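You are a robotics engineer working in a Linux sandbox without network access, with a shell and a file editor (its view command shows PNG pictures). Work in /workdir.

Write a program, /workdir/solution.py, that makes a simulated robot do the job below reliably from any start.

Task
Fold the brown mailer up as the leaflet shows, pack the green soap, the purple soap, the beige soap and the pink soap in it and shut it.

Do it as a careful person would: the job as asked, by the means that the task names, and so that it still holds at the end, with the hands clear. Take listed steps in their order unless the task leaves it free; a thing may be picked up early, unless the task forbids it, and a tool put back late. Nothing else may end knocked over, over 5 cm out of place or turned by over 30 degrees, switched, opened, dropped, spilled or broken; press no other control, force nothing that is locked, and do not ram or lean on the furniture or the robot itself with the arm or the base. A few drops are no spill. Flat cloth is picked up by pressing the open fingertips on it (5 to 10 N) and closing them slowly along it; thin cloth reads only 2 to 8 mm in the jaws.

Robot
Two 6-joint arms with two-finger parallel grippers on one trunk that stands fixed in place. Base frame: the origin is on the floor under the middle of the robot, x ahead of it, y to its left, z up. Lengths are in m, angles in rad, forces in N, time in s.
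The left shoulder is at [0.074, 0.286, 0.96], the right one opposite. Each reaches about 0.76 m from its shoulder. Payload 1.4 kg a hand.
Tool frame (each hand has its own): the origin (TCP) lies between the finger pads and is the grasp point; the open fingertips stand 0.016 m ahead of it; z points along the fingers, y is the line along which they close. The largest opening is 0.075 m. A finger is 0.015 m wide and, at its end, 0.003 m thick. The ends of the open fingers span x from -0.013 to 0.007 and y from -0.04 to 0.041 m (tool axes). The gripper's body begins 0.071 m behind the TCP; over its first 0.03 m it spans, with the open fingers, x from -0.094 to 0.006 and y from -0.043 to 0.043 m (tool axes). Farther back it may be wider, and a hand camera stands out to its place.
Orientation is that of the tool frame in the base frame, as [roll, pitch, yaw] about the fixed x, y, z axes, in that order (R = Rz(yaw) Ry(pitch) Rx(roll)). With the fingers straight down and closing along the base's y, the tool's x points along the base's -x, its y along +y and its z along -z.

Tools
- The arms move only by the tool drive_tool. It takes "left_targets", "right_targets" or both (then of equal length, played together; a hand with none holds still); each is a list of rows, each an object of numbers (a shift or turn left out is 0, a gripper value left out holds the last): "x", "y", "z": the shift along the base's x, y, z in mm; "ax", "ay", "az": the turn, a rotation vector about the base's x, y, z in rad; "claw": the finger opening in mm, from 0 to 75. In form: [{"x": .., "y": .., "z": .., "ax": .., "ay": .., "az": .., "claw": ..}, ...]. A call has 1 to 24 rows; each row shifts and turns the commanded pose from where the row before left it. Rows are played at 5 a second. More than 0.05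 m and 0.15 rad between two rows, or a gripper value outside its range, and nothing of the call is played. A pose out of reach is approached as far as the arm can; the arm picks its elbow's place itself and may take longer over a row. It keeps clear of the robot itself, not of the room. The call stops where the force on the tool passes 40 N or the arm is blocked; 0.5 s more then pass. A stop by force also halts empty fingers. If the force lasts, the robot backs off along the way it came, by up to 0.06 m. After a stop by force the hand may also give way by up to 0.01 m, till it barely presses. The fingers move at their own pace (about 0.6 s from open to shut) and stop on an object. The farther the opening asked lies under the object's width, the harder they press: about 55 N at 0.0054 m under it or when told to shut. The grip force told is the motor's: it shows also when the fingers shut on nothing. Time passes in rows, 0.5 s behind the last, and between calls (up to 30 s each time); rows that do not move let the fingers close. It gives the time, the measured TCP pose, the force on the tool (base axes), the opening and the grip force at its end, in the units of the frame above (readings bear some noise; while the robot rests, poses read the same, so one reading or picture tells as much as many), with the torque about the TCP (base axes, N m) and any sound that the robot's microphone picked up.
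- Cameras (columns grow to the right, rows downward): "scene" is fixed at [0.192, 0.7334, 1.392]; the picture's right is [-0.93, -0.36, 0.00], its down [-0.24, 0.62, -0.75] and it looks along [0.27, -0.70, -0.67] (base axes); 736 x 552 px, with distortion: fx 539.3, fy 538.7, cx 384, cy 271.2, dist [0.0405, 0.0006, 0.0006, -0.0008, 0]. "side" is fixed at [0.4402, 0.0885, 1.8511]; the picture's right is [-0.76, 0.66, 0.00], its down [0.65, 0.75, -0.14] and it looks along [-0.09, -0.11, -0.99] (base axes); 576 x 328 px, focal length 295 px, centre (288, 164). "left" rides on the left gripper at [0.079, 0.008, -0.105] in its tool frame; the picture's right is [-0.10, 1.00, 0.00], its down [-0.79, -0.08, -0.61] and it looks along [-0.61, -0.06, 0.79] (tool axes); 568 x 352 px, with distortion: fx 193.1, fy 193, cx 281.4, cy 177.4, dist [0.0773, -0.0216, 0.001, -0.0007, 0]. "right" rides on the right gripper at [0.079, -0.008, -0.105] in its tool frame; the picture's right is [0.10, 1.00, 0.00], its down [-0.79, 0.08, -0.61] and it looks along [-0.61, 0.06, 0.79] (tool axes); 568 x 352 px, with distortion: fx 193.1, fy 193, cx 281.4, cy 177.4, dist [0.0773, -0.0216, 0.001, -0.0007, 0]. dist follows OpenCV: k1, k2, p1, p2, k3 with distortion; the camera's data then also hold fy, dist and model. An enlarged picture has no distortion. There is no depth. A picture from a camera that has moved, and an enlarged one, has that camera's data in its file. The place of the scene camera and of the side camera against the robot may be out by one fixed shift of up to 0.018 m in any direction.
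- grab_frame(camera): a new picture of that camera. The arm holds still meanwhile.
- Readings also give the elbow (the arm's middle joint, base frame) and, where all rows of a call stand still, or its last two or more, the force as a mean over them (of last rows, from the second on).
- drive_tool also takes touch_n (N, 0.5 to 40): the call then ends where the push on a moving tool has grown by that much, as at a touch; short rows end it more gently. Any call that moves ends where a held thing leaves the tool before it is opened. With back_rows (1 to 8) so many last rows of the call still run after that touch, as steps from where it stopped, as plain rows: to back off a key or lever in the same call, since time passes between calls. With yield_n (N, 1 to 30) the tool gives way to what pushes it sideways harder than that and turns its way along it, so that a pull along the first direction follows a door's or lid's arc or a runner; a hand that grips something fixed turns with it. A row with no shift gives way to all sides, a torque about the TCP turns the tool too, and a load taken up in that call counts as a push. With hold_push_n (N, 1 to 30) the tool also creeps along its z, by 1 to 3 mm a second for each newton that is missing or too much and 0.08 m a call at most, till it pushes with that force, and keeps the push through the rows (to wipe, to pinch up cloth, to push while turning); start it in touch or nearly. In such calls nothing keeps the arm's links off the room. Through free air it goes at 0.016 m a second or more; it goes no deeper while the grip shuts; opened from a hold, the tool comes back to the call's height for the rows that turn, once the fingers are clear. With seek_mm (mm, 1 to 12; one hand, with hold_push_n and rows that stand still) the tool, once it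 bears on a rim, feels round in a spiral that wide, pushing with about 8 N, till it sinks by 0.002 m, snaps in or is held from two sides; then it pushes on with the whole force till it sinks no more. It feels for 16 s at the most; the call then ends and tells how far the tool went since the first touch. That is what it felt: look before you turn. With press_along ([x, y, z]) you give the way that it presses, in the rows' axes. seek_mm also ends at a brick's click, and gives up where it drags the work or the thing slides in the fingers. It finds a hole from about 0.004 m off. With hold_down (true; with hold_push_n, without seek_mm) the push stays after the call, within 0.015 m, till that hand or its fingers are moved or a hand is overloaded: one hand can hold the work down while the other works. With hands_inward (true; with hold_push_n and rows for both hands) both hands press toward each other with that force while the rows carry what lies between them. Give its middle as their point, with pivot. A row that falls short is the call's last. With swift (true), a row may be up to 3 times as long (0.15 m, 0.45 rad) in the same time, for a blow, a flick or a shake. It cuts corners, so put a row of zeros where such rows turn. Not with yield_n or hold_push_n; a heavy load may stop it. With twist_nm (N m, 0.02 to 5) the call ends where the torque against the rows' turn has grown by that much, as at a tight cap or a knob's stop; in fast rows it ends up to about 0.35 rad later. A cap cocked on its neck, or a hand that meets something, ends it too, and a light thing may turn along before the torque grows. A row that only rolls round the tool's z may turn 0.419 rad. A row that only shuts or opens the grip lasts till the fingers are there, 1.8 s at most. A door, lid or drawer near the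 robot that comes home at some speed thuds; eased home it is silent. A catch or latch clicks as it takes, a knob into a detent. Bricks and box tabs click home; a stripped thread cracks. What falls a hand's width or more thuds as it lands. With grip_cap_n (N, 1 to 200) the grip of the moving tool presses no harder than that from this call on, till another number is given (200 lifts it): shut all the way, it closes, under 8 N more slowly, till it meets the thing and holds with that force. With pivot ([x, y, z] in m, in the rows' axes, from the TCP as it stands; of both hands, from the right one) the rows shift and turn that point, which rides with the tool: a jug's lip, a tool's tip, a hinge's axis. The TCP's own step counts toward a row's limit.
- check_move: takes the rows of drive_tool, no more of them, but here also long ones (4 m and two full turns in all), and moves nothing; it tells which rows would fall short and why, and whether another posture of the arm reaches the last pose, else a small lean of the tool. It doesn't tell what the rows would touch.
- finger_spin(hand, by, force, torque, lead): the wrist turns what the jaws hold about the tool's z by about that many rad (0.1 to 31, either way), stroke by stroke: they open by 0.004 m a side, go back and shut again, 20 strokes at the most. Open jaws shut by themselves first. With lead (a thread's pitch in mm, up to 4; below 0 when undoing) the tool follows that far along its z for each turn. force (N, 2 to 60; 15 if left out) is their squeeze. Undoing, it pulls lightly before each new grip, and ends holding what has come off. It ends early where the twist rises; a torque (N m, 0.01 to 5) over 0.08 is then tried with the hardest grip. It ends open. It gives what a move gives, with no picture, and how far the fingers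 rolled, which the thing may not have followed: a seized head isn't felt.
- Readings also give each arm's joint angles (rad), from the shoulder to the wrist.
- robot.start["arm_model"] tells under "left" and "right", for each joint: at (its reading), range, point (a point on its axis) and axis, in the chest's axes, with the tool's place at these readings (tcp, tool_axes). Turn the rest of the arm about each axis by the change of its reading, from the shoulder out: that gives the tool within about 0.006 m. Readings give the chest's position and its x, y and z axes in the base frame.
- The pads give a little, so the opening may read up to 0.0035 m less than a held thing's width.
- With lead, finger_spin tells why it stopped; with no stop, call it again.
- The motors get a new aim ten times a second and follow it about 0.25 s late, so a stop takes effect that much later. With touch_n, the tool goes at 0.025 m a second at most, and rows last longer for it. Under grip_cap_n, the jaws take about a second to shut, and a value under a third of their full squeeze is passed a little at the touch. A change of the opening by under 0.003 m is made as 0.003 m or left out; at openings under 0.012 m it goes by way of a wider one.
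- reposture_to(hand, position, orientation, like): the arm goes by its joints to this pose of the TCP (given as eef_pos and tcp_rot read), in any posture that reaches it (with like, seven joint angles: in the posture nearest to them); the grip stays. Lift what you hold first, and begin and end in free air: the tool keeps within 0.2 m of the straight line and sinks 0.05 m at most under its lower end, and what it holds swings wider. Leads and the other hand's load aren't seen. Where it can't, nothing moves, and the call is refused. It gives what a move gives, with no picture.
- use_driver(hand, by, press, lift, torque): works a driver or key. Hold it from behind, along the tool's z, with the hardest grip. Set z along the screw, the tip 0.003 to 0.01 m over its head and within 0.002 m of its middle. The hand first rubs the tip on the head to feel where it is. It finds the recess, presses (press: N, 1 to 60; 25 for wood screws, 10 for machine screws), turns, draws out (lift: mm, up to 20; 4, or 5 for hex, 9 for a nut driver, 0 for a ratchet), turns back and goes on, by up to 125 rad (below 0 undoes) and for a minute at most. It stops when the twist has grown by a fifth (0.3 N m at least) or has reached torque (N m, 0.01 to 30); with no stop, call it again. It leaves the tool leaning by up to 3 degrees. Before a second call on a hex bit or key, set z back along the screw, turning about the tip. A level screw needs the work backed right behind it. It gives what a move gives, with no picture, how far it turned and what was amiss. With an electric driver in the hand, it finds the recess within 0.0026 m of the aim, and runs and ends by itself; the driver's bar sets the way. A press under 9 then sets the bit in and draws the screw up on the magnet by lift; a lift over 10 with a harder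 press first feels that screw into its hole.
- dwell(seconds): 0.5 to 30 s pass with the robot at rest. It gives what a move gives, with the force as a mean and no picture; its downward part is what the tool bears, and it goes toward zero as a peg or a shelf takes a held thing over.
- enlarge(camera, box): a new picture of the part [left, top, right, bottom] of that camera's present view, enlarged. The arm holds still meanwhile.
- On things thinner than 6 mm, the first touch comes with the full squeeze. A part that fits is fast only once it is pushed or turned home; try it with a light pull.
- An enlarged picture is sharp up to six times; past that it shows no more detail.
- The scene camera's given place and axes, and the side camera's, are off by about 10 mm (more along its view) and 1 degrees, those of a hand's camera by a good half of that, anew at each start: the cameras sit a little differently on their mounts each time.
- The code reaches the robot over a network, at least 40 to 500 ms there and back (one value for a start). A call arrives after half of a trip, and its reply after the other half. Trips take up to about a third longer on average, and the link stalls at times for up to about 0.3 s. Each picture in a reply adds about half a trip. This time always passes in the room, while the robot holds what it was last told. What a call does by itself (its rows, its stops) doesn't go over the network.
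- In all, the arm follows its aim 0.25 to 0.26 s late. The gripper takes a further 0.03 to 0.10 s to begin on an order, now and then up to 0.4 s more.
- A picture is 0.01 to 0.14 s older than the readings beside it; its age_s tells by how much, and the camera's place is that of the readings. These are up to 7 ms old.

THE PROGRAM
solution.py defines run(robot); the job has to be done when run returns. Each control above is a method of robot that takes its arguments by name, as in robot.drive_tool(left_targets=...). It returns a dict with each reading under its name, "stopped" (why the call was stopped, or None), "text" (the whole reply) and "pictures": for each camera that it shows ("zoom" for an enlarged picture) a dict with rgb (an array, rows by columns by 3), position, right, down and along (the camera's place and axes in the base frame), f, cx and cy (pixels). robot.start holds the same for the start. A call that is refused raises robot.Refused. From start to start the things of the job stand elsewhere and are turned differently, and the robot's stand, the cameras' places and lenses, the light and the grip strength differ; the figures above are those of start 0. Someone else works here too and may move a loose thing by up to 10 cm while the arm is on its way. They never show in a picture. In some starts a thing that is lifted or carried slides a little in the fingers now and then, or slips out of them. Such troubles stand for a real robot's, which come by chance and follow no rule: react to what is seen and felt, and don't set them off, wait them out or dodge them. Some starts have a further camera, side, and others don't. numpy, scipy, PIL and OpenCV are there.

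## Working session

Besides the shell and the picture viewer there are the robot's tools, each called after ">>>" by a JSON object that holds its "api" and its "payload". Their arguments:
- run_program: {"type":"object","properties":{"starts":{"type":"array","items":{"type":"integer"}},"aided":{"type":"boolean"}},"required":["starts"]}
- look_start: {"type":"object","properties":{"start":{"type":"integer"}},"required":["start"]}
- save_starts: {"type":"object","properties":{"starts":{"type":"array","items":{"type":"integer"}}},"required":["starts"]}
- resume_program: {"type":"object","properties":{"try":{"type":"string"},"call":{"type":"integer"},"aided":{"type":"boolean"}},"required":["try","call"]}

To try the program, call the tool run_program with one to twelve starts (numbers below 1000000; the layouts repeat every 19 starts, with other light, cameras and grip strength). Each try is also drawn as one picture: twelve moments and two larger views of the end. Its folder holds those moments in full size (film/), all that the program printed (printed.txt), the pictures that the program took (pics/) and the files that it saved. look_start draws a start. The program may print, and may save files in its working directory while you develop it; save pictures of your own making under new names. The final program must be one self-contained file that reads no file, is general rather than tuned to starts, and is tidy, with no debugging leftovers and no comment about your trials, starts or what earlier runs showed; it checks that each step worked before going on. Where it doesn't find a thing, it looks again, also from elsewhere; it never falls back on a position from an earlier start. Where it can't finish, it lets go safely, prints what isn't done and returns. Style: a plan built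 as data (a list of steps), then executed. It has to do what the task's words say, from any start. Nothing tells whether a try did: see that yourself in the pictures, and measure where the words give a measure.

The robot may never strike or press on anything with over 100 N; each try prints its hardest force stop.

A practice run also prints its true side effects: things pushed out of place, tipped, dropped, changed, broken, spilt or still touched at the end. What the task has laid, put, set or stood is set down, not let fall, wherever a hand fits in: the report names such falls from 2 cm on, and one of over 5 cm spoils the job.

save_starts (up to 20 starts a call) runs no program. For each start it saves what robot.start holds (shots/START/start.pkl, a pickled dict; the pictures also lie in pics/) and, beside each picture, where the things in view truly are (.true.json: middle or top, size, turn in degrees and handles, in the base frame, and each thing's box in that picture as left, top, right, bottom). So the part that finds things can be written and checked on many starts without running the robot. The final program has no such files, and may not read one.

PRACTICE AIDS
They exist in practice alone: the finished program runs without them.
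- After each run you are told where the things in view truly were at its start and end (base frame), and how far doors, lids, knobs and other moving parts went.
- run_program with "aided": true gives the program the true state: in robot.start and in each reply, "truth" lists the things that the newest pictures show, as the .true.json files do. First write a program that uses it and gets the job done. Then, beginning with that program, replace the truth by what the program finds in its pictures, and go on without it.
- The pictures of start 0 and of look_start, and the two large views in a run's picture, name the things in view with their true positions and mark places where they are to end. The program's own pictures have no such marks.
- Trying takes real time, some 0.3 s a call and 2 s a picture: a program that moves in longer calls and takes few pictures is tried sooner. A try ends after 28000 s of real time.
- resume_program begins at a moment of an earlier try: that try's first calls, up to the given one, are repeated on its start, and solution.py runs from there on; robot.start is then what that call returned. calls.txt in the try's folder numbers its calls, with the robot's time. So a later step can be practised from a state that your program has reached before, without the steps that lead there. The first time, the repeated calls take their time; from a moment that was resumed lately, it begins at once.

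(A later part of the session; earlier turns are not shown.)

```bash
cd /workdir; cat dev/arm.py dev/track.py
```

```text
# ---------------------------------------------------------------- soft joints

STIFFNESS = np.array([80, 80, 80, 10, 10, 10.0])
FRICTION_LAG = np.array([7, 19, 18, 21, 15, 14]) * 1e-3
FLEX = np.array([0.2, 0.6, 0.6, 4.6, 2.7, 0.8]) * 1e-3
PLAY = np.array([3.1, 1.6, 1.1, 0.8, 1.5, 0.7]) * 1e-3
STAND, ZEROS, LEFTOVER, ERRORS = slice(0, 5), slice(5, 11), slice(11, 17), 17
ERROR_MEAN = np.r_[0, 0, 0, 0, -20, 0, 3, 5, -5, -4, -4, np.zeros(6)] * 1e-3
ERROR_SPREAD = np.r_[8, 4, 4, 5, 8, 8, 12, 10, 50, 20, 40, 0.8, 0.8, 0.8, 5, 5, 5] * 1e-3
TOOL_SHIFT = frame(p=(-0.5 * MM, 0, -1.4 * MM))
ROW = ("x", "y", "z", "ax", "ay", "az", "claw")
MOUNTS = {"left": frame(rot([-0.495, -0.548, 1.601]), (0.079, 0.008, -0.1045)),
          "right": frame(rot([-0.533, -0.485, 1.415]), (0.079, -0.008, -0.1045))}


class Arm:
    """One arm: what it reads, what it was told, and where its hand truly is by the errors found so far."""

    def __init__(self, hand, reply):
        self.hand, self.errors, self.mount, self.card_tint = hand, ERROR_MEAN.copy(), MOUNTS[hand], None
        self.read(reply)
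        self.told_mount = inv(self.reading) @ View(reply["pictures"][hand]).pose
        self.order, self.way, self.force = self.q, np.zeros(6), np.zeros(3)
        self.lag = {1: FRICTION_LAG.copy(), -1: FRICTION_LAG.copy()}
        self.claw, self.aim, self.holds, self.anchor = self.opening, self.pose(), None, None

    def read(self, reply):
        self.opening = reply[self.hand + "_gripper_width"]
        self.reads(frame(Rot.from_euler("xyz", reply[self.hand + "_tcp_rot"]).as_matrix(), reply[self.hand + "_eef_pos"]))

    def reads(self, pose):
        self.reading, self.q = pose, joints(self.hand, pose)

    def stand(self, errors):
        return shifted(about(SHOULDER[self.hand], [*errors[3:5], 0], 1), errors[:3])

    def placed(self, q, errors=None):
        """True hand poses for joint readings, without the give under load."""
        errors = self.errors if errors is None else errors
        return self.stand(errors) @ chain(self.hand, q + errors[ZEROS])[0] @ nudge(TOOL_SHIFT, errors[LEFTOVER])

    def solve(self, poses):
        nominal = inv(self.stand(self.errors)) @ poses @ inv(nudge(TOOL_SHIFT, self.errors[LEFTOVER]))
        return joints(self.hand, nominal) - self.errors[ZEROS]

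    def give(self, q, order):
        load = weight(self.hand, q) - (order - q) * STIFFNESS
        return FLEX * load + PLAY * np.tanh(load / (STIFFNESS * 0.003))

    def pose(self):
        return self.placed(self.q + self.give(self.q, self.order))

    def lags(self, way):
        return np.where(way > 0, self.lag[1], self.lag[-1]) * way

    def spring(self, q, force):
        return torques(self.hand, q, force) / STIFFNESS

    def strained(self, poses, forces):
        """Where the hand is told to go, for it to push with these forces at these poses."""
        q = self.solve(poses)
        return self.placed(q + self.spring(q, forces))

    def orders(self, poses, forces):
        """Joint orders that lead through the poses with these pushes, ahead of the joints' friction."""
        held, out = self.q, []
        for goal, force in zip(self.solve(np.array(poses)), forces):
            spring = self.spring(goal, force)
            goal = goal - self.give(goal, goal + spring + self.lags(self.way))
            self.way = np.where(np.abs(goal - held) > 0.002, np.sign(goal - held), self.way)
            held = np.where((goal - held) * self.way > 0, goal, held)
            out.append(goal + spring + self.lags(self.way))
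        self.aim, self.force = poses[-1], forces[-1]
        return out

    def correction(self):
        """An order that takes the hand the rest of the way to its aim."""
        goal = self.solve(self.aim) - self.give(self.q, self.order)
        short, spring = goal - self.q, self.spring(self.q, self.force)
        spent = self.order - self.q - spring
        moving = np.abs(short) > 0.0012 * np.array([1, 1, 1, 1.5, 2, 4])
        self.way = np.where(moving, np.sign(short), self.way)
        lag = np.where(spent * self.way > 0.7 * FRICTION_LAG, spent, self.lags(self.way))
        return np.where(moving, goal + lag, self.q + 0.7 * spent) + spring

    def learn_lags(self, before):
        """Take the friction of the joints that have just moved through free air from how far they trail."""
        trail = np.clip((self.order - self.q) * self.way, 0.3 * FRICTION_LAG, 2.5 * FRICTION_LAG)
        for way, lag in self.lag.items():
            lag += np.where((self.way == way) & ((self.q - before) * way > 0.03), 0.5 * (trail - lag), 0)

    def miss(self):
        return apply(self.pose(), TIP) - apply(self.aim, TIP)

    def gave(self):
        """How far a holding hand has been pushed aside."""
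        return (apply(self.reading, TIP) - self.anchor) * [1, 1, 0] if self.holds else np.zeros(3)

    def effort(self):
        """The push at the fingertips that the motors' effort stands for, friction included."""
        lever = self.spring(self.q, np.eye(3)).T
        return np.linalg.lstsq(lever / FRICTION_LAG[:, None], (self.order - self.q) / FRICTION_LAG, rcond=None)[0]


class Driver:
    """Moves the arms through the robot's tools."""

    def __init__(self, robot):
        self.robot, self.heard = robot, []
        self.arms = {hand: Arm(hand, robot.start) for hand in HANDS}

    def other(self, arm):
        return self.arms[OTHER[arm.hand]]

    def shoot(self, arm):
        view = View(self.call("grab_frame", camera=arm.hand)["pictures"][arm.hand])
        arm.reads(view.pose @ inv(arm.told_mount))
        return view

    def call(self, tool, **arguments):
        reply = getattr(self.robot, tool)(**arguments)
        self.heard += str(reply.get("heard", "")).replace(",", " ").split()
        for arm in self.arms.values():
            if arm.hand + "_eef_pos" in reply:
                arm.read(reply)
        return reply

    def restart(self, arm):
        """Make the arm's order known again, where it stands."""
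        here = arm.reading
        self.call("reposture_to", hand=arm.hand, position=here[:3, 3].tolist(),
                  orientation=Rot.from_matrix(here[:3, :3]).as_euler("xyz").tolist())
        arm.order, arm.force, arm.holds = joints(arm.hand, here), np.zeros(3), None
        arm.aim = arm.pose()

    def play(self, arm, orders, claws, **options):
        """Play a list of joint orders, each with its opening."""
        poses = chain(arm.hand, np.array([arm.order, *orders]))[0]
        steps = np.hstack([np.diff(poses[:, :3, 3], axis=0) / MM, rotvec(poses[1:, :3, :3] @ inv(poses[:-1])[:, :3, :3])])
        parts = 1 + np.maximum(norm(steps[:, :3]) / 49, norm(steps[:, 3:]) / 0.148).astype(int)
        table = np.column_stack([steps / parts[:, None], np.clip(np.broadcast_to(claws, len(orders)) / MM, 0, 75)])
        rows = [dict(zip(ROW, row)) for row in np.repeat(table, parts, 0).tolist()]
        arm.order, arm.claw = orders[-1], table[-1, -1] * MM
        for i in range(0, len(rows), 24):
            reply = self.call("drive_tool", **{arm.hand + "_targets": rows[i:i + 24]}, **options)
            if reply["stopped"] or "out of reach" in reply["text"]:
                for each in self.arms.values():
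                    self.restart(each)
                raise Trouble(reply["stopped"] or "the arm fell short")

    def move(self, arm, poses, force=(0, 0, 0), pace=0.012, settle=0, within=MM, claws=None, **options):
        """Lead the hand through the poses, pace m a row, with its push and opening at the end or at each pose."""
        poses = [arm.aim] + list(np.reshape(poses, (-1, 4, 4)))
        forces = np.vstack([arm.force, np.broadcast_to(force, (len(poses) - 1, 3))])
        claws = np.r_[arm.claw, np.broadcast_to(arm.claw if claws is None else claws, len(poses) - 1)]
        rows = [max(norm(b[:3, 3] - a[:3, 3]) / pace, norm(rotvec(b[:3, :3] @ a[:3, :3].T)) / min(8 * pace, 0.13), 1e-3)
                for a, b in zip(poses, poses[1:])]
        clock = np.r_[0, np.cumsum(np.max([rows, norm(np.diff(forces, axis=0)) / 8, np.abs(np.diff(claws)) / pace], 0))]
        at = np.interp(np.r_[np.linspace(0, clock[-1], int(clock[-1]) + 2)[1:], clock[-1]], clock, np.arange(len(poses)))
        legs = np.minimum(at.astype(int), len(poses) - 2)
        forces = forces[legs] + (at - legs)[:, None] * (forces[legs + 1] - forces[legs])
        orders = arm.orders([blend(poses[i], poses[i + 1], t - i) for i, t in zip(legs, at)], forces)
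        self.play(arm, orders, np.interp(at, np.arange(len(poses)), claws), **options)
        self.settle(arm, settle, within)

    def settle(self, arm, times, within=MM):
        for _ in range(times):
            if norm(arm.miss()) > within:
                self.play(arm, [arm.correction()] * 2, arm.claw)

    def set_claw(self, arm, opening, **options):
        self.play(arm, [arm.order] * 3, opening, **options)


# ---------------------------------------------------------------- finding the cameras, the hands and the mailer

def edge_search(image, uv, normals, reach, blur, hidden=None):
    """Along each normal, within reach pixels: where the image falls most steeply, and by how much."""
    most = np.ceil(np.max(reach)) + 1
    steps = np.arange(-most, most + 0.1, 0.5 if most < 10 else 1)
    grid = uv[:, None] + steps[:, None] * normals[:, None]
    fall = -np.gradient(sample(cv2.GaussianBlur(image, (0, 0), blur), grid), steps, axis=1) * (blur + 0.6)
    away = steps / np.reshape(reach, (-1, 1))
    fall *= np.where(np.abs(away) <= 1, 1 - 0.4 * away ** 2, 0)
    if hidden is not None:
        fall *= sample(hidden, grid) < 0.1
    return peak(fall, steps)


def picture_normals(view, camera, points, tangents, outward):
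    """The points' pixels, and there the unit normals of their edges, on the outward side."""
    uv = view.project(points, camera)
    along = view.project(points + tangents * MM, camera) - uv
    normals = unit(along[:, ::-1] * [1, -1])
    return uv, normals * np.sign((normals * (view.project(points + outward * MM, camera) - uv)).sum(1))[:, None]


def find_mount(nominal, shots):
    """The hand camera's pose in its tool frame, from the fingers' outlines in pictures at several openings."""
    z = np.r_[np.linspace(-36, 10, 24), 15]
    is_tip = np.tile(z > 14, 2)
    side, z = np.repeat([1, -1], len(z)), np.tile(z, 2)
    thickness = np.interp(z, PAD_Z, PAD_THICKNESS) * np.where(is_tip, 0.5, 1)
    mount, spread = nominal, np.array([0.005, 0.005, 0.01, 0.008, 0.008, 0.008])
    for reach in (22, 14, 8, 5, 4, 3, 3):
        seen = []
        for view, opening in shots:
            points = np.column_stack([6 + 0 * z, side * (opening / MM / 2 + thickness), z]) * MM
            slope = (np.interp(z + 1, PAD_Z, PAD_THICKNESS) - thickness) * side
            uv, normals = picture_normals(view, mount, points, np.column_stack([0 * z, slope, 1 + 0 * z]), side[:, None] * EY)
            normals[is_tip] = unit(uv[is_tip] - view.project(points[is_tip] - [0, 0, 2 * MM], mount))
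            darkness = -np.minimum(view.rgb.max(2), 2 * np.median(view.rgb[-25:, 200:360].max(2)) + 60)
            offset, strength = edge_search(darkness, uv, normals, np.where(is_tip, 2 * reach, reach), 0.7)
            good = (strength > 6) & (~is_tip | (reach < 10))
            seen.append((view, points[good], (uv + offset[:, None] * normals)[good], normals[good] * (1 + is_tip[good, None])))

        def misfit(d):
            off = [((view.project(p, nudge(nominal, d)) - uv) * n).sum(1) / (0.12 * reach) for view, p, uv, n in seen]
            return np.concatenate(off + [d / spread])
        begin = np.r_[(inv(nominal) @ mount)[:3, 3], rotvec((inv(nominal) @ mount)[:3, :3])]
        fit = least_squares(misfit, begin, loss="soft_l1" if reach > 6 else "cauchy", x_scale=0.003)
        mount = nudge(nominal, fit.x)
    return mount, np.sum(np.abs(fit.fun[:-6]) < 2.5) / len(z) / len(shots)


def tints(rgb):
    """For each pixel, how warm and how green its colour is, whatever its brightness."""
    sharp, soft = (np.log(cv2.GaussianBlur(rgb, (0, 0), blur) + 8) for blur in (0.7, 1.3))
    return np.dstack([sharp[..., 0] - sharp[..., 2], soft @ np.float32([-0.5, 1, -0.5])])


class Sight:
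    """A hand camera's picture, sorted into card, other things, and what the robot itself may hide."""

    def __init__(self, arm, view, other):
        self.arm, self.q, self.view, self.tints = arm, arm.q + arm.give(arm.q, arm.order), view, tints(view.rgb)
        self.brown = view.rgb[..., 0] - view.rgb[..., 2]
        self.hidden = np.ones_like(self.brown)
        self.hidden[3:-3, 3:-3] = 0
        own = shape(arm.opening).skin
        points = np.vstack([apply(arm.pose(), own[own[:, 2] > -0.095]), arm_cloud(other, other.pose()[None], other.opening)])
        local = apply(inv(self.camera()), points)
        for uv, depth in zip(view.pixels(local), local[:, 2]):
            if depth > 0.02:
                cv2.circle(self.hidden, (round(uv[0]), round(uv[1])), round(2 + 0.008 * view.focal[0] / depth), 1, -1)
        self.card_tint = self.warmest() if arm.card_tint is None else arm.card_tint
        warmer, greener = np.moveaxis(self.tints - np.float32(self.card_tint), -1, 0)
        self.card = np.clip(1.5 + warmer / 0.28, 0, 1) * (np.abs(greener) < 0.11)

    def warmest(self):
        """The tint of the warm patches on the table, before it is known where the card lies."""
        tint, seen = from_above(self, self.tints)
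        tint = tint[seen & (np.abs(MAP[..., :2] - (0.45, 0.15)) < (0.25, 0.4)).all(-1)]
        return np.median(tint[tint[:, 0] >= min(np.quantile(tint[:, 0], 0.2) + 0.33, tint[:, 0].max())], 0)

    def camera(self, errors=None):
        return self.arm.placed(self.q, errors) @ self.arm.mount

    def silhouette(self, frames, scale, camera=None):
        """The part of the picture, at this scale, that the mailer would fill."""
        local = inv(self.camera() if camera is None else camera) @ frames
        T = local[BLANK.rim_owner]
        points = turned(T[:, :3, :3], BLANK.rim) + T[:, :3, 3]
        mask = np.zeros((self.view.size[::-1] * scale).astype(int), np.uint8)
        for face in (-HALF_CARD, HALF_CARD) if scale > 1 else (0,):
            p = points + face * T[:, :3, 2]
            uv = np.round(((self.view.pixels(p) + 0.5) * scale - 0.5) * 16).astype(np.int32)
            for rim, ahead in zip(np.split(uv, BLANK.rim_ends), np.split(p[:, 2] > 0.015, BLANK.rim_ends)):
                if ahead.sum() > 2:
                    cv2.fillPoly(mask, [rim[ahead]], 1, shift=4)
        return mask

    def gains(self, frames):
        """At half the scale, what it speaks for a model that it covers each pixel."""
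        _, blobs = cv2.connectedComponents((self.card > 0.5).astype(np.uint8))
        own = np.isin(blobs, blobs[self.silhouette(frames, 1) > 0])
        gain = (self.card * (1 + 0.8 * own) - 1) * (1 - self.hidden)
        return 4 * cv2.resize(gain.astype(np.float32), None, fx=0.5, fy=0.5, interpolation=cv2.INTER_AREA)


class Tracker:
    """A Kalman filter over the errors of both arms, the mailer's place and its folds, fed with its silhouettes."""

    MAILER, PLACE, FOLDS = slice(2 * ERRORS, None), slice(2 * ERRORS, 2 * ERRORS + 3), slice(2 * ERRORS + 3, None)

    def __init__(self, arms):
        self.arms = arms
        self.state = np.r_[ERROR_MEAN, ERROR_MEAN, np.zeros(3 + len(BLANK.names))]
        self.cov = np.diag(np.r_[ERROR_SPREAD, ERROR_SPREAD, 0.03, 0.03, 0.1, np.zeros(len(BLANK.names))] ** 2)
        self.slots = {hand: np.arange(ERRORS) + i * ERRORS for i, hand in enumerate(HANDS)}
        self.last = {hand: arm.q for hand, arm in arms.items()}
        self.locked = np.arange(len(BLANK.names)) == 0
        self.adopt(self.state)

    def adopt(self, state):
        self.state, self.place, self.folds = state, state[self.PLACE], state[self.FOLDS]
        for hand, arm in self.arms.items():
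            arm.errors = state[self.slots[hand][0]:self.slots[hand][-1] + 1]

    def box(self):
        return on_table(*self.place)

    def frames(self, folds=None):
        return BLANK.frames(self.box(), self.folds if folds is None else folds)

    def doubt(self, slid=0, creases=(), by=8 * DEG):
        """Allow for the mailer having slid and turned, and for these creases having changed."""
        spread = np.zeros(len(self.state))
        spread[self.PLACE] = slid, slid, 10 * slid
        spread[self.FOLDS][list(creases)] = by
        spread[self.FOLDS][self.locked] = 0
        self.cov = self.cov + np.diag(spread ** 2)

    def lock(self, creases, angles):
        """These creases can't move any more."""
        self.folds[creases], self.locked[creases] = angles, True
        slots = self.FOLDS.start + np.array(creases)
        self.cov[slots], self.cov[:, slots] = 0, 0

    def age(self, arm):
        """What was left over of an arm's error fades as its posture changes."""
        kept = np.exp(-0.05 - norm(arm.q - self.last[arm.hand]) / 0.6)
        slots, self.last[arm.hand] = self.slots[arm.hand][LEFTOVER], arm.q
        self.state[slots] *= kept
        self.cov[slots] *= kept
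        self.cov[:, slots] *= kept
        self.cov[slots, slots] += (1 - kept ** 2) * ERROR_SPREAD[LEFTOVER] ** 2

    def search(self, sights, creases):
        """Shift the mailer and swing these creases till it covers the card in the pictures; gives how well it does.
        What is far from what was expected needs the more evidence, the surer that was."""
        expected, spread = self.state[self.MAILER].copy(), np.sqrt(np.abs(np.diag(self.cov)[self.MAILER]))
        spread = np.maximum(spread, np.r_[5 * MM, 5 * MM, np.full(len(spread) - 2, 2 * DEG)])
        seen = [(sight, sight.camera(), sight.gains(self.frames())) for sight in sights]

        def worth(x):
            frames = BLANK.frames(on_table(*x[:3]), x[3:])
            covered = sum(gain[sight.silhouette(frames, 0.5, camera) > 0].sum() for sight, camera, gain in seen)
            return covered - 45 * np.log1p(((x - expected) / spread) ** 2).sum()
        best, most = expected, worth(expected)
        for step, swings in ((16, ()), (6, np.arange(0, 170, 14)), (3, (-8, -4, 4, 8)), (1.5, (-3, 3))):
            for i in [0, 1, 2, 0, 1] + [3 + crease for crease in creases if not self.locked[crease]]:
                values = best[i] + step * np.array([-3, -2, -1, 1, 2, 3]) * (MM if i < 2 else 0.5 * DEG)
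                if i > 2:
                    values = np.array(swings) * DEG + best[i] * (step < 6)
                for value in values:
                    tried = np.where(np.arange(len(best)) == i, value, best)
                    if (found := worth(tried)) > most:
                        best, most = tried, found
        jumps = np.r_[np.zeros(2 * ERRORS), np.minimum(np.abs(best - expected), 3 * spread)]
        self.state[self.MAILER], self.cov = best, self.cov + np.diag(jumps ** 2)
        return most

    def outline(self, sight):
        """The mailer's outline as the camera should see it: pixels, normals, and how each moves with the state."""
        arm, view, camera, frames = sight.arm, sight.view, sight.camera(), self.frames()
        own = np.tile(np.nonzero(~BLANK.at_root)[0], 2)
        owner = BLANK.owner[own]
        R = frames[owner, :3, :3]
        points, along = turned(R, BLANK.points[own]) + frames[owner, :3, 3], turned(R, np.cross(BLANK.normals[own], EZ))
        aside = np.cross(along, unit(camera[:3, 3] - points)) * np.repeat([1, -1], len(own) // 2)[:, None]
        broadside, aside = norm(aside), unit(aside)
        faces = R[:, :, 2] * np.sign((R[:, :, 2] * aside).sum(1))[:, None]
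        points = points + HALF_CARD * np.where((BLANK.beyond[own] < 0)[:, None], faces, aside)
        uv, normals = picture_normals(view, camera, points, along, aside)
        mask = sight.silhouette(frames, 2).astype(np.float32)
        keep = view.holds(uv) & (sample(sight.hidden, uv) < 0.1) & (broadside > 0.35)
        for beyond in (0.9, 2, 3.5):
            keep &= sample(mask, 2 * (uv + beyond * normals) + 0.5) < 0.5
        points, uv, normals, owner = points[keep], uv[keep], normals[keep], owner[keep]
        slope = np.column_stack([((view.project(points + 1e-5 * e, camera) - uv) * normals).sum(1) / 1e-5 for e in np.eye(3)])
        lines = np.hstack([slope, np.cross(points, slope)])
        H = np.zeros((len(points), len(self.state)))
        for slot, change in zip(self.slots[arm.hand], np.eye(ERRORS) * 1e-5):
            motion = sight.camera(arm.errors + change) @ inv(camera)
            H[:, slot] = -lines @ np.r_[motion[:3, 3], rotvec(motion[:3, :3])] / 1e-5
        H[:, self.PLACE] = np.column_stack([slope[:, :2], lines @ np.r_[np.cross(frames[0, :3, 3], EZ), EZ]])
        hinges, ways = BLANK.hinges(frames)
        H[:, self.FOLDS] = lines @ np.hstack([np.cross(hinges, ways), ways]).T * BLANK.carries.T[owner]
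        return uv, normals, H

    def fit(self, sights):
        """Suit the state to the outlines in the pictures; gives the share of them that is found where it should be."""
        prior, prior_cov = self.state.copy(), self.cov
        for most in (20, 12, 8, 5, 3, 3):
            rows = []
            for sight in sights:
                uv, normals, H = self.outline(sight)
                if len(uv):
                    reach = np.minimum(most, 3 + 3 * np.sqrt(np.abs(((H @ prior_cov) * H).sum(1))))
                    image = sight.brown if most < 5 else 20 * sight.card
                    offset, strength = edge_search(image, uv, normals, reach, 0.7 + most / 30, sight.hidden)
                    inner, outer = (sample(sight.card, uv + (offset + k)[:, None] * normals) for k in (-1.5, 3))
                    rows.append((H, offset, reach, (strength > 2.5) & (inner > 0.3) & (outer < 0.5)))
            if not rows:
                return 0.5
            H, offset, reach, found = map(np.concatenate, zip(*rows))
            wanted, change, noise = offset + H @ (self.state - prior), self.state - prior, 0.2 + reach / 8
            for slack in (3, 2, 1, 1):
                weights = found / (1 + ((wanted - H @ change) / noise / slack) ** 2) ** 2 / (3 * noise) ** 2
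                cov = np.linalg.solve(np.eye(len(prior)) + prior_cov @ (H.T * weights) @ H, prior_cov)
                change = cov @ (H.T * weights) @ wanted
            self.adopt(prior + change)
        self.cov = (cov + cov.T) / 2
        return (np.sum(found & (np.abs(wanted - H @ change) < 1.3)) + 5) / (len(found) + 10)

    def update(self, sights, creases=()):
        """Take in pictures, after these creases may have swung; tells whether the mailer was made out in them."""
        for sight in sights:
            self.age(sight.arm)
        state, cov = self.state.copy(), self.cov
        self.search(sights, creases)
        self.share = self.fit(sights)
        if self.share < 0.7:
            self.adopt(state)
            self.cov = cov
            return False
        for sight in sights:
            inside = cv2.erode(sight.silhouette(self.frames(), 1), np.ones((5, 5))) > sight.hidden
            if sight.arm.card_tint is None and inside.sum() > 500:
                sight.arm.card_tint = np.median(sight.tints[inside], 0)
        return True
```

```bash
cd /workdir; cat dev/table.py dev/bench.py
```

```text
# ---------------------------------------------------------------- finding the things on the table

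MAP_CELL = 5 * MM
MAP = np.stack(np.meshgrid(np.arange(0.05, 0.95, MAP_CELL), np.arange(-0.6, 0.75, MAP_CELL), [TABLE], indexing="ij"), -1)[:, :, 0]
SOAP = np.array([52, 40, 20]) * MM
SOAP_BAND, ON_TRAY = 28 * MM, TABLE + 14 * MM
WHITE, TRAY_TINT = np.array([-0.37, 0]), np.array([-0.07, 0.12])
SOAP_TINTS = {"green soap": (0.18, 0.38), "purple soap": (-0.25, -0.29), "beige soap": (0.25, 0), "pink soap": (0.37, -0.27)}
ANYWHERE, NEARBY, IN_HAND = np.array([[16, 16, 0, 0, 0, 900], [8, 8, 3, 0, 0, 100], [2, 7, 7, 200, 30, 30]]) * 1e-3


def box_skin(size, pitch):
    """Points on a box's faces, and the faces' normals there."""
    ticks = [(np.arange(count) + 0.5) / count - 0.5 for count in np.round(size / pitch).astype(int)]
    faces = [(np.stack(np.meshgrid(*ticks[:i], [side / 2], *ticks[i + 1:]), -1).reshape(-1, 3) * size, side * np.eye(3)[i])
             for i in range(3) for side in (1, -1)]
    return np.vstack([points for points, _ in faces]), np.vstack([normal + 0 * points for points, normal in faces])


SOAP_SKIN, SOAP_NORMALS = box_skin(SOAP, 4 * MM)


def from_above(sight, image):
    """A picture as it would lie on the table, and which cells of that map are in view."""
    uv = sight.view.project(MAP.reshape(-1, 3), sight.camera()).reshape(*MAP.shape[:2], 2)
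    return sample(image, uv), sample(sight.hidden, uv) < 0.1


def largest(mask):
    """The cells of the convex hull round the mask's largest patch."""
    count, patches, stats, _ = cv2.connectedComponentsWithStats(cv2.morphologyEx(mask.astype(np.uint8), cv2.MORPH_OPEN, np.ones((2, 2))))
    hull = np.zeros(mask.shape, np.uint8)
    if count > 1:
        cells = np.argwhere(patches == 1 + stats[1:, cv2.CC_STAT_AREA].argmax())
        cv2.fillConvexPoly(hull, cv2.convexHull(np.int32(cells[:, ::-1])), 1)
    return hull > 0


def fence(area, heights):
    """Points along the rim of an area of the map, at these heights above the table."""
    rim = thinned(MAP[area & ~ndimage.binary_erosion(area)], 8 * MM)
    return np.vstack([rim + height * EZ for height in heights])


def find_blank(sights):
    """The place of the flat blank that covers most card in the pictures."""
    gain = sum((2 * card - 1) * seen for card, seen in (from_above(sight, sight.card) for sight in sights))
    around = np.stack(np.meshgrid(*[np.arange(-56, 57) * MAP_CELL] * 2, [0], indexing="ij"), -1)[:, :, 0]
    found = []
    for yaw in np.arange(-270, 90, 4) * DEG:
        covered = cv2.filter2D(np.float32(gain), -1, np.float32(BLANK.panel_at(around @ rot(EZ * yaw)) >= 0), borderType=cv2.BORDER_CONSTANT)
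        found.append((covered.max(), *MAP.reshape(-1, 3)[covered.argmax(), :2], yaw))
    return max(found)[1:]


def find_leaflet(sight, beyond):
    """The area of the map that the leaflet hides: the large white patch beyond this x."""
    (bright, seen), (card, _) = from_above(sight, sight.view.rgb[..., 0]), from_above(sight, sight.card)
    seen &= (MAP[..., 0] > beyond) & (np.abs(MAP[..., 1] - 0.17) < 0.37) & (card < 0.7)
    level, _ = cv2.threshold(np.uint8(bright[seen]), 0, 1, cv2.THRESH_OTSU)
    return largest(cv2.morphologyEx(np.uint8(seen & (bright > level)), cv2.MORPH_CLOSE, np.ones((2, 2))))


def find_tray(sights):
    views = [from_above(sight, coloured(sight, TRAY_TINT, 0.5)) for sight in sights]
    return largest(np.any([(green > 0.6) & seen for green, seen in views], 0))


def coloured(sight, tint, strict=1.5):
    """How far each pixel has this tint, which is reckoned from white."""
    along, aside = np.moveaxis((sight.tints - sight.card_tint - WHITE) @ [[tint[0], -tint[1]], [tint[1], tint[0]]] / np.dot(tint, tint), -1, 0)
    return np.float32(np.clip(3 * (along - strict * np.abs(aside)) - 0.6, 0, 1))


def fit_soap(sight, name, pose, spread):
    """The pose near this one in which the soap's coloured ends and white band suit the picture, and how well they do."""
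    gain = (2 * coloured(sight, SOAP_TINTS[name]) - 1) * (1 - sight.hidden)
    part = np.sign(SOAP_SKIN[:, 0]) * (np.abs(SOAP_SKIN[:, 0]) > SOAP_BAND / 2)
    random, best = np.random.default_rng(0), np.zeros(6)
    for scale in (1, 0.6, 0.4, 0.25, 0.15, 0.1, 0.05):
        tried = best + random.normal(size=(int(100 + 400 * scale), 6)) * spread * scale
        tried[0] = best
        T = np.float32(inv(sight.camera()) @ pose @ frame(rot(tried[:, 3:]), tried[:, :3]))
        points = apply(T, SOAP_SKIN)
        area = np.maximum(-(apply(frame(T[:, :3, :3]), SOAP_NORMALS) * points).sum(-1), 0) / np.maximum(points[..., 2], 0.02) ** 3
        suits = area * sample(gain, sight.view.pixels(points)) * np.where(part, 1, -0.7)
        i = np.argmax(suits.sum(1) / area.sum(1).mean() - 0.01 * ((tried / np.maximum(spread, 1e-9)) ** 2).sum(1))
        best = tried[i]
    return nudge(pose, best), min(suits[i, part == k].sum() / area[i, part == k].sum() / (1 if k else 0.7) for k in (-1, 0, 1))


def find_soap(sight, name, known):
    """The soap's pose by this picture, or None: where it was known to be, else at one of the patches of its colour."""
    if known is not None:
        pose, quality = fit_soap(sight, name, known, NEARBY)
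        if quality > 0.3:
            return pose
    _, _, stats, middles = cv2.connectedComponentsWithStats(np.uint8(coloured(sight, SOAP_TINTS[name]) * (1 - sight.hidden) > 0.7))
    places = sight.view.on_level(middles, ON_TRAY, sight.camera())
    areas = stats[:, cv2.CC_STAT_AREA] * (norm(places - sight.camera()[:3, 3]) / sight.view.focal[0]) ** 2
    seeds = np.nonzero((areas > 1e-4) & (areas < 6e-3) & (norm(places - sight.camera()[:3, 3]) < 0.5))[0]
    found = [fit_soap(sight, name, frame(p=places[i]), ANYWHERE) for i in seeds[np.argsort(np.abs(np.log(areas[seeds] / 8e-4)))][:8]]
    pose, quality = max(found, key=lambda fit: fit[1], default=(None, 0))
    return pose if quality > 0.3 else None


# ---------------------------------------------------------------- choosing hands and postures

TURNS = np.array([rot(EZ * way) @ rot(EY * tilt) @ rot(EZ * roll) @ axes(-EZ, -EX)
                  for tilt in np.arange(0, 73, 12) * DEG
                  for way in np.arange(0, 360 if tilt else 1, 22.5) * DEG
                  for roll in np.arange(0, 360, 22.5) * DEG])
SIDE_OF = {"left": 1, "right": -1}
PARKED = {hand: frame(axes(-EZ, -EX), (0.3, 0.45 * side, 1.0)) for hand, side in SIDE_OF.items()}
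LINE_OF_SIGHT, WATCH_OPENING = unit([-0.34, 0, 1]), 70 * MM
VIEWPOINTS = np.array([(0.25, 0.55, -0.8), (0.5, 0.4, -0.75), (0, 0.75, -0.65)])
TIP_MIDDLE = np.array([0.5, 0, 16]) * MM
NOTHING = np.array([[0, 0, -9.0]])
GRIP_LEAVE, GRIP_OPENING, CARD_GRIP, HOLDING_PUSH = 42 * MM, 16 * MM, 200, 12


def finger_corners(depth):
    """Corners of the shut fingers, at their end and depth behind it, from the middle of their end."""
    return np.array([[x, side * (1.65 * MM + 0.176 * d), -d] for d in (0, depth)
                     for x in (5.5 * MM, -5.5 * MM - 0.92 * d) for side in (1, -1)])


def finger_reach(turns, way, depth):
    """How far the last stretch of the shut fingers reaches along the way, beyond the middle of their end."""
    return (np.swapaxes(turns @ finger_corners(depth).T, -1, -2) * way[..., None, :]).sum(-1).max(-1)


def touching(turns, point, way, depth=0):
    """Tool poses whose shut fingers end at the point and reach just as far along the way as it lies."""
    return frame(turns, point - turns @ TIP_MIDDLE - way * finger_reach(turns, way, depth)[..., None])


def straddling(across, inward, most, step=5):
    """Turns of a hand that closes along across, with its fingers within an angle of inward."""
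    return np.array([rot(across * lean) @ axes(inward, np.cross(across, inward) * flip)
                     for lean in np.arange(-most, most + 1, step) * DEG for flip in (1, -1)])


def backed(poses, distance):
    return shifted(poses, -distance * poses[..., :3, 2])


def without(cloud, points, radius=0.02):
    return cloud[cKDTree(np.reshape(points, (-1, 3))).query(cloud)[0] > radius]


class Stroke(NamedTuple):
    """A motion of one hand that can be made with the hand turned in many ways."""

    course: Callable    # turns -> the key poses, from the one that it waits in, and how well each turn suits
    turns: np.ndarray
    scenes: list        # for each key pose, the points of the mailer that are to be kept clear of
    openings: list
    about: object = None
    press: float = 0    # how hard the hand bears down


class Choice(NamedTuple):
    score: float
    arm: Arm
    stroke: Stroke
    turn: np.ndarray

    def poses(self):
        return np.array(self.stroke.course(self.turn)[0])

    def cloud(self):
        return arm_cloud(self.arm, self.poses(), self.stroke.openings)


class Bench(Driver):
    """Both arms at the table, with what is known of the things on it."""

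    def __init__(self, robot):
        super().__init__(robot)
        self.tracker = Tracker(self.arms)
        self.things = NOTHING

    def sight(self, arm):
        return Sight(arm, self.shoot(arm), self.other(arm))

    def look(self, arm):
        """Check on the mailer with one camera, shortly before that hand touches it."""
        before = apply(inv(self.tracker.box()) @ arm.pose(), TIP)
        self.tracker.update([self.sight(arm)])
        if self.tracker.share < 0.35 or norm(apply(inv(self.tracker.box()) @ arm.pose(), TIP) - before) > 0.02:
            raise Trouble("the mailer isn't where it was")

    def watching(self, arm, target, way, distance):
        """The stroke that holds the hand's camera where it sees the target along this way."""
        cloud = self.mailer_cloud()

        def course(turns):
            rays = turns @ LINE_OF_SIGHT
            pose = frame(turns, target - distance * rays - turns @ arm.mount[:3, 3])
            room = cKDTree(cloud).query(apply(pose, TIP), distance_upper_bound=0.07)[0]
            return [pose] * 2, 12 * (rays @ way - 1) + 2 * (turns[..., 0] @ EZ) - 10 * distance + 2 - 9 * (room < 0.06)
        return Stroke(course, TURNS, [cloud] * 2, [WATCH_OPENING] * 2)

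    def watch(self, arm, target, way, distance=0.28):
        choice = self.best(arm, [self.watching(arm, target, unit(way), distance + more) for more in (0, 0.06)])
        if choice and norm(choice.poses()[0][:3, 3] - arm.aim[:3, 3]) > 0.02:
            self.travel(arm, choice.poses()[0], WATCH_OPENING)

    def survey(self):
        """Let go of the mailer and look at it with both hands' cameras, from other sides if it isn't made out."""
        self.let_go()
        for way in VIEWPOINTS:
            cloud = self.mailer_cloud()
            middle = (cloud.min(0) + cloud.max(0)) / 2
            for arm in sorted(self.arms.values(), key=lambda arm: norm(arm.aim[:3, 3] - middle)):
                self.watch(arm, middle, way * [1, -SIDE_OF[arm.hand], 1])
            if self.tracker.update([self.sight(arm) for arm in self.arms.values()], range(len(BLANK.names))):
                return
            self.tracker.doubt(10 * MM, range(len(BLANK.names)), 4 * DEG)
        raise Trouble("the mailer can't be made out")

    def mailer_cloud(self, folds=None):
        return BLANK.cloud(self.tracker.frames(folds))

    def swept(self, stroke):
        """Where the mailer's panels go in a stroke."""
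        return np.vstack([NOTHING, without(thinned(np.vstack(stroke.scenes), 4 * MM), self.mailer_cloud(), 8 * MM)])

    def body(self, arm):
        return arm_cloud(arm, np.array([arm.pose(), arm.placed(arm.order)]), arm.opening)

    def best(self, arm, strokes, other=NOTHING):
        """The best way for this arm to make one of the strokes, clear of all things and the other arm's cloud."""
        found = None
        for stroke in strokes:
            poses, merit = stroke.course(stroke.turns)
            poses = np.array(poses)
            qs = arm.solve(poses)
            free = leeway(qs).min(0)
            score = merit + 2.5 * np.minimum(free, 0.3) - 0.1 * norm(qs[0] - arm.q)
            ranked = [i for i in np.argsort(-score) if free[i] > 0.07 and merit[i] > -5]
            clouds = [np.vstack([scene, self.things, other]) for scene in stroke.scenes]
            for k in range(0, len(ranked), 64):
                some = np.array(ranked[k:k + 64])
                if found and score[some[0]] + 1.5 < found.score:
                    break
                told = arm.strained(poses[1:, some], -stroke.press * EZ)
                room = np.minimum(trunk_gap(apply(told, shape(stroke.openings[-1]).hull)).min((0, 2)) / (25 * MM), 2.5)
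                for at, opening, cloud in zip(poses, stroke.openings, clouds):
                    if len(some):
                        room = np.minimum(room, clearance(arm, at[some], opening, cloud))
                        some, room = some[room >= 1], room[room >= 1]
                for i, total in zip(some, score[some] + room - 1):
                    if not found or total > found.score:
                        found = Choice(total, arm, stroke, stroke.turns[i])
        return found

    def way_to(self, arm, goal, opening):
        return route(arm, goal, min(opening, arm.claw), np.vstack([self.mailer_cloud(), self.things]), self.body(self.other(arm)))

    def travel(self, arm, goal, opening):
        """Take the hand to the goal through free air; the other hand makes way if it has to."""
        try:
            way = self.way_to(arm, goal, opening)
        except Trouble:
            if self.other(arm).holds:
                raise
            self.park(self.other(arm))
            way = self.way_to(arm, goal, opening)
        arm.claw, before = min(opening, arm.claw), arm.q
        self.move(arm, way + way[-1:], pace=0.03, claws=[arm.claw] * len(way) + [opening])
        arm.learn_lags(before)

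    def park(self, arm):
        self.move(arm, self.way_to(arm, PARKED[arm.hand], arm.claw), pace=0.035)

    def arrive(self, choice):
        """Bring the hand to where its stroke begins, by what its camera sees there."""
        arm, other = choice.arm, self.other(choice.arm)
        if not other.holds and clearance(other, other.pose()[None], other.claw, np.vstack([choice.cloud(), self.swept(choice.stroke)]), False)[0] < 0.03:
            self.park(other)
        self.travel(arm, choice.poses()[0], choice.stroke.openings[0])
        self.look(arm)
        self.move(arm, choice.poses()[0], settle=1, within=2 * MM)

    def hold(self, choice):
        choice.arm.holds, choice.arm.anchor = choice.stroke.about, apply(choice.arm.reading, TIP)

    def let_go(self):
        for arm in self.arms.values():
            if arm.holds:
                arm.holds = None
                self.move(arm, arm.aim)
                self.withdraw(arm)

    def withdraw(self, arm, distance=GRIP_LEAVE):
        """Open the hand and draw it back from the card."""
        self.set_claw(arm, max(arm.claw, GRIP_OPENING))
        self.move(arm, backed(arm.aim, distance), pace=0.015)
        self.tracker.doubt(2 * MM)

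    def grasp(self, choice):
        """Close the hand on the card; the light mailer falls in with it."""
        arm = choice.arm
        self.move(arm, choice.poses()[1], pace=0.008, settle=1)
        self.set_claw(arm, 0, grip_cap_n=CARD_GRIP)
        self.tracker.doubt(2 * MM)
        if not 0.6 * MM < arm.opening < 3.5 * MM:
            raise Trouble("the fingers missed the card")

    def plan(self, strokes, holds):
        """The best hand and posture for one of the strokes, and for one of the holds by the other hand."""
        pairs = []
        for arm in self.arms.values():
            for stroke in strokes:
                work = self.best(arm, [stroke])
                hold = work and self.best(self.other(arm), holds, np.vstack([work.cloud(), self.swept(stroke)]))
                if work and holds and not hold:
                    fingers = shape(0).skin[shape(0).skin[:, 2] > -0.04]
                    hold = self.best(self.other(arm), holds, np.vstack([*apply(work.poses(), fingers), self.swept(stroke)]))
                    work = hold and self.best(arm, [stroke], hold.cloud())
                if work:
                    pairs.append((work.score + (0.5 * hold.score if hold else 0), work, hold))
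        if not pairs:
            raise Trouble("no hand gets there")
        return max(pairs, key=lambda pair: pair[0])[1:]

    def prepare(self, strokes, holds=()):
        """Bring a hand to where one of the strokes begins, while the other has one of the holds."""
        for arm in self.arms.values():
            if arm.holds in [hold.about for hold in holds]:
                free = [stroke for stroke in strokes if clearance(arm, arm.pose()[None], 0, self.swept(stroke))[0] >= 1]
                work = self.best(self.other(arm), free, self.body(arm))
                if work:
                    self.arrive(work)
                    return work
        self.let_go()
        work, hold = self.plan(strokes, holds)
        if hold:
            self.arrive(hold)
            self.grasp(hold)
            self.move(hold.arm, hold.poses()[1:], -HOLDING_PUSH * EZ)
            self.hold(hold)
        self.arrive(work)
        return work
```

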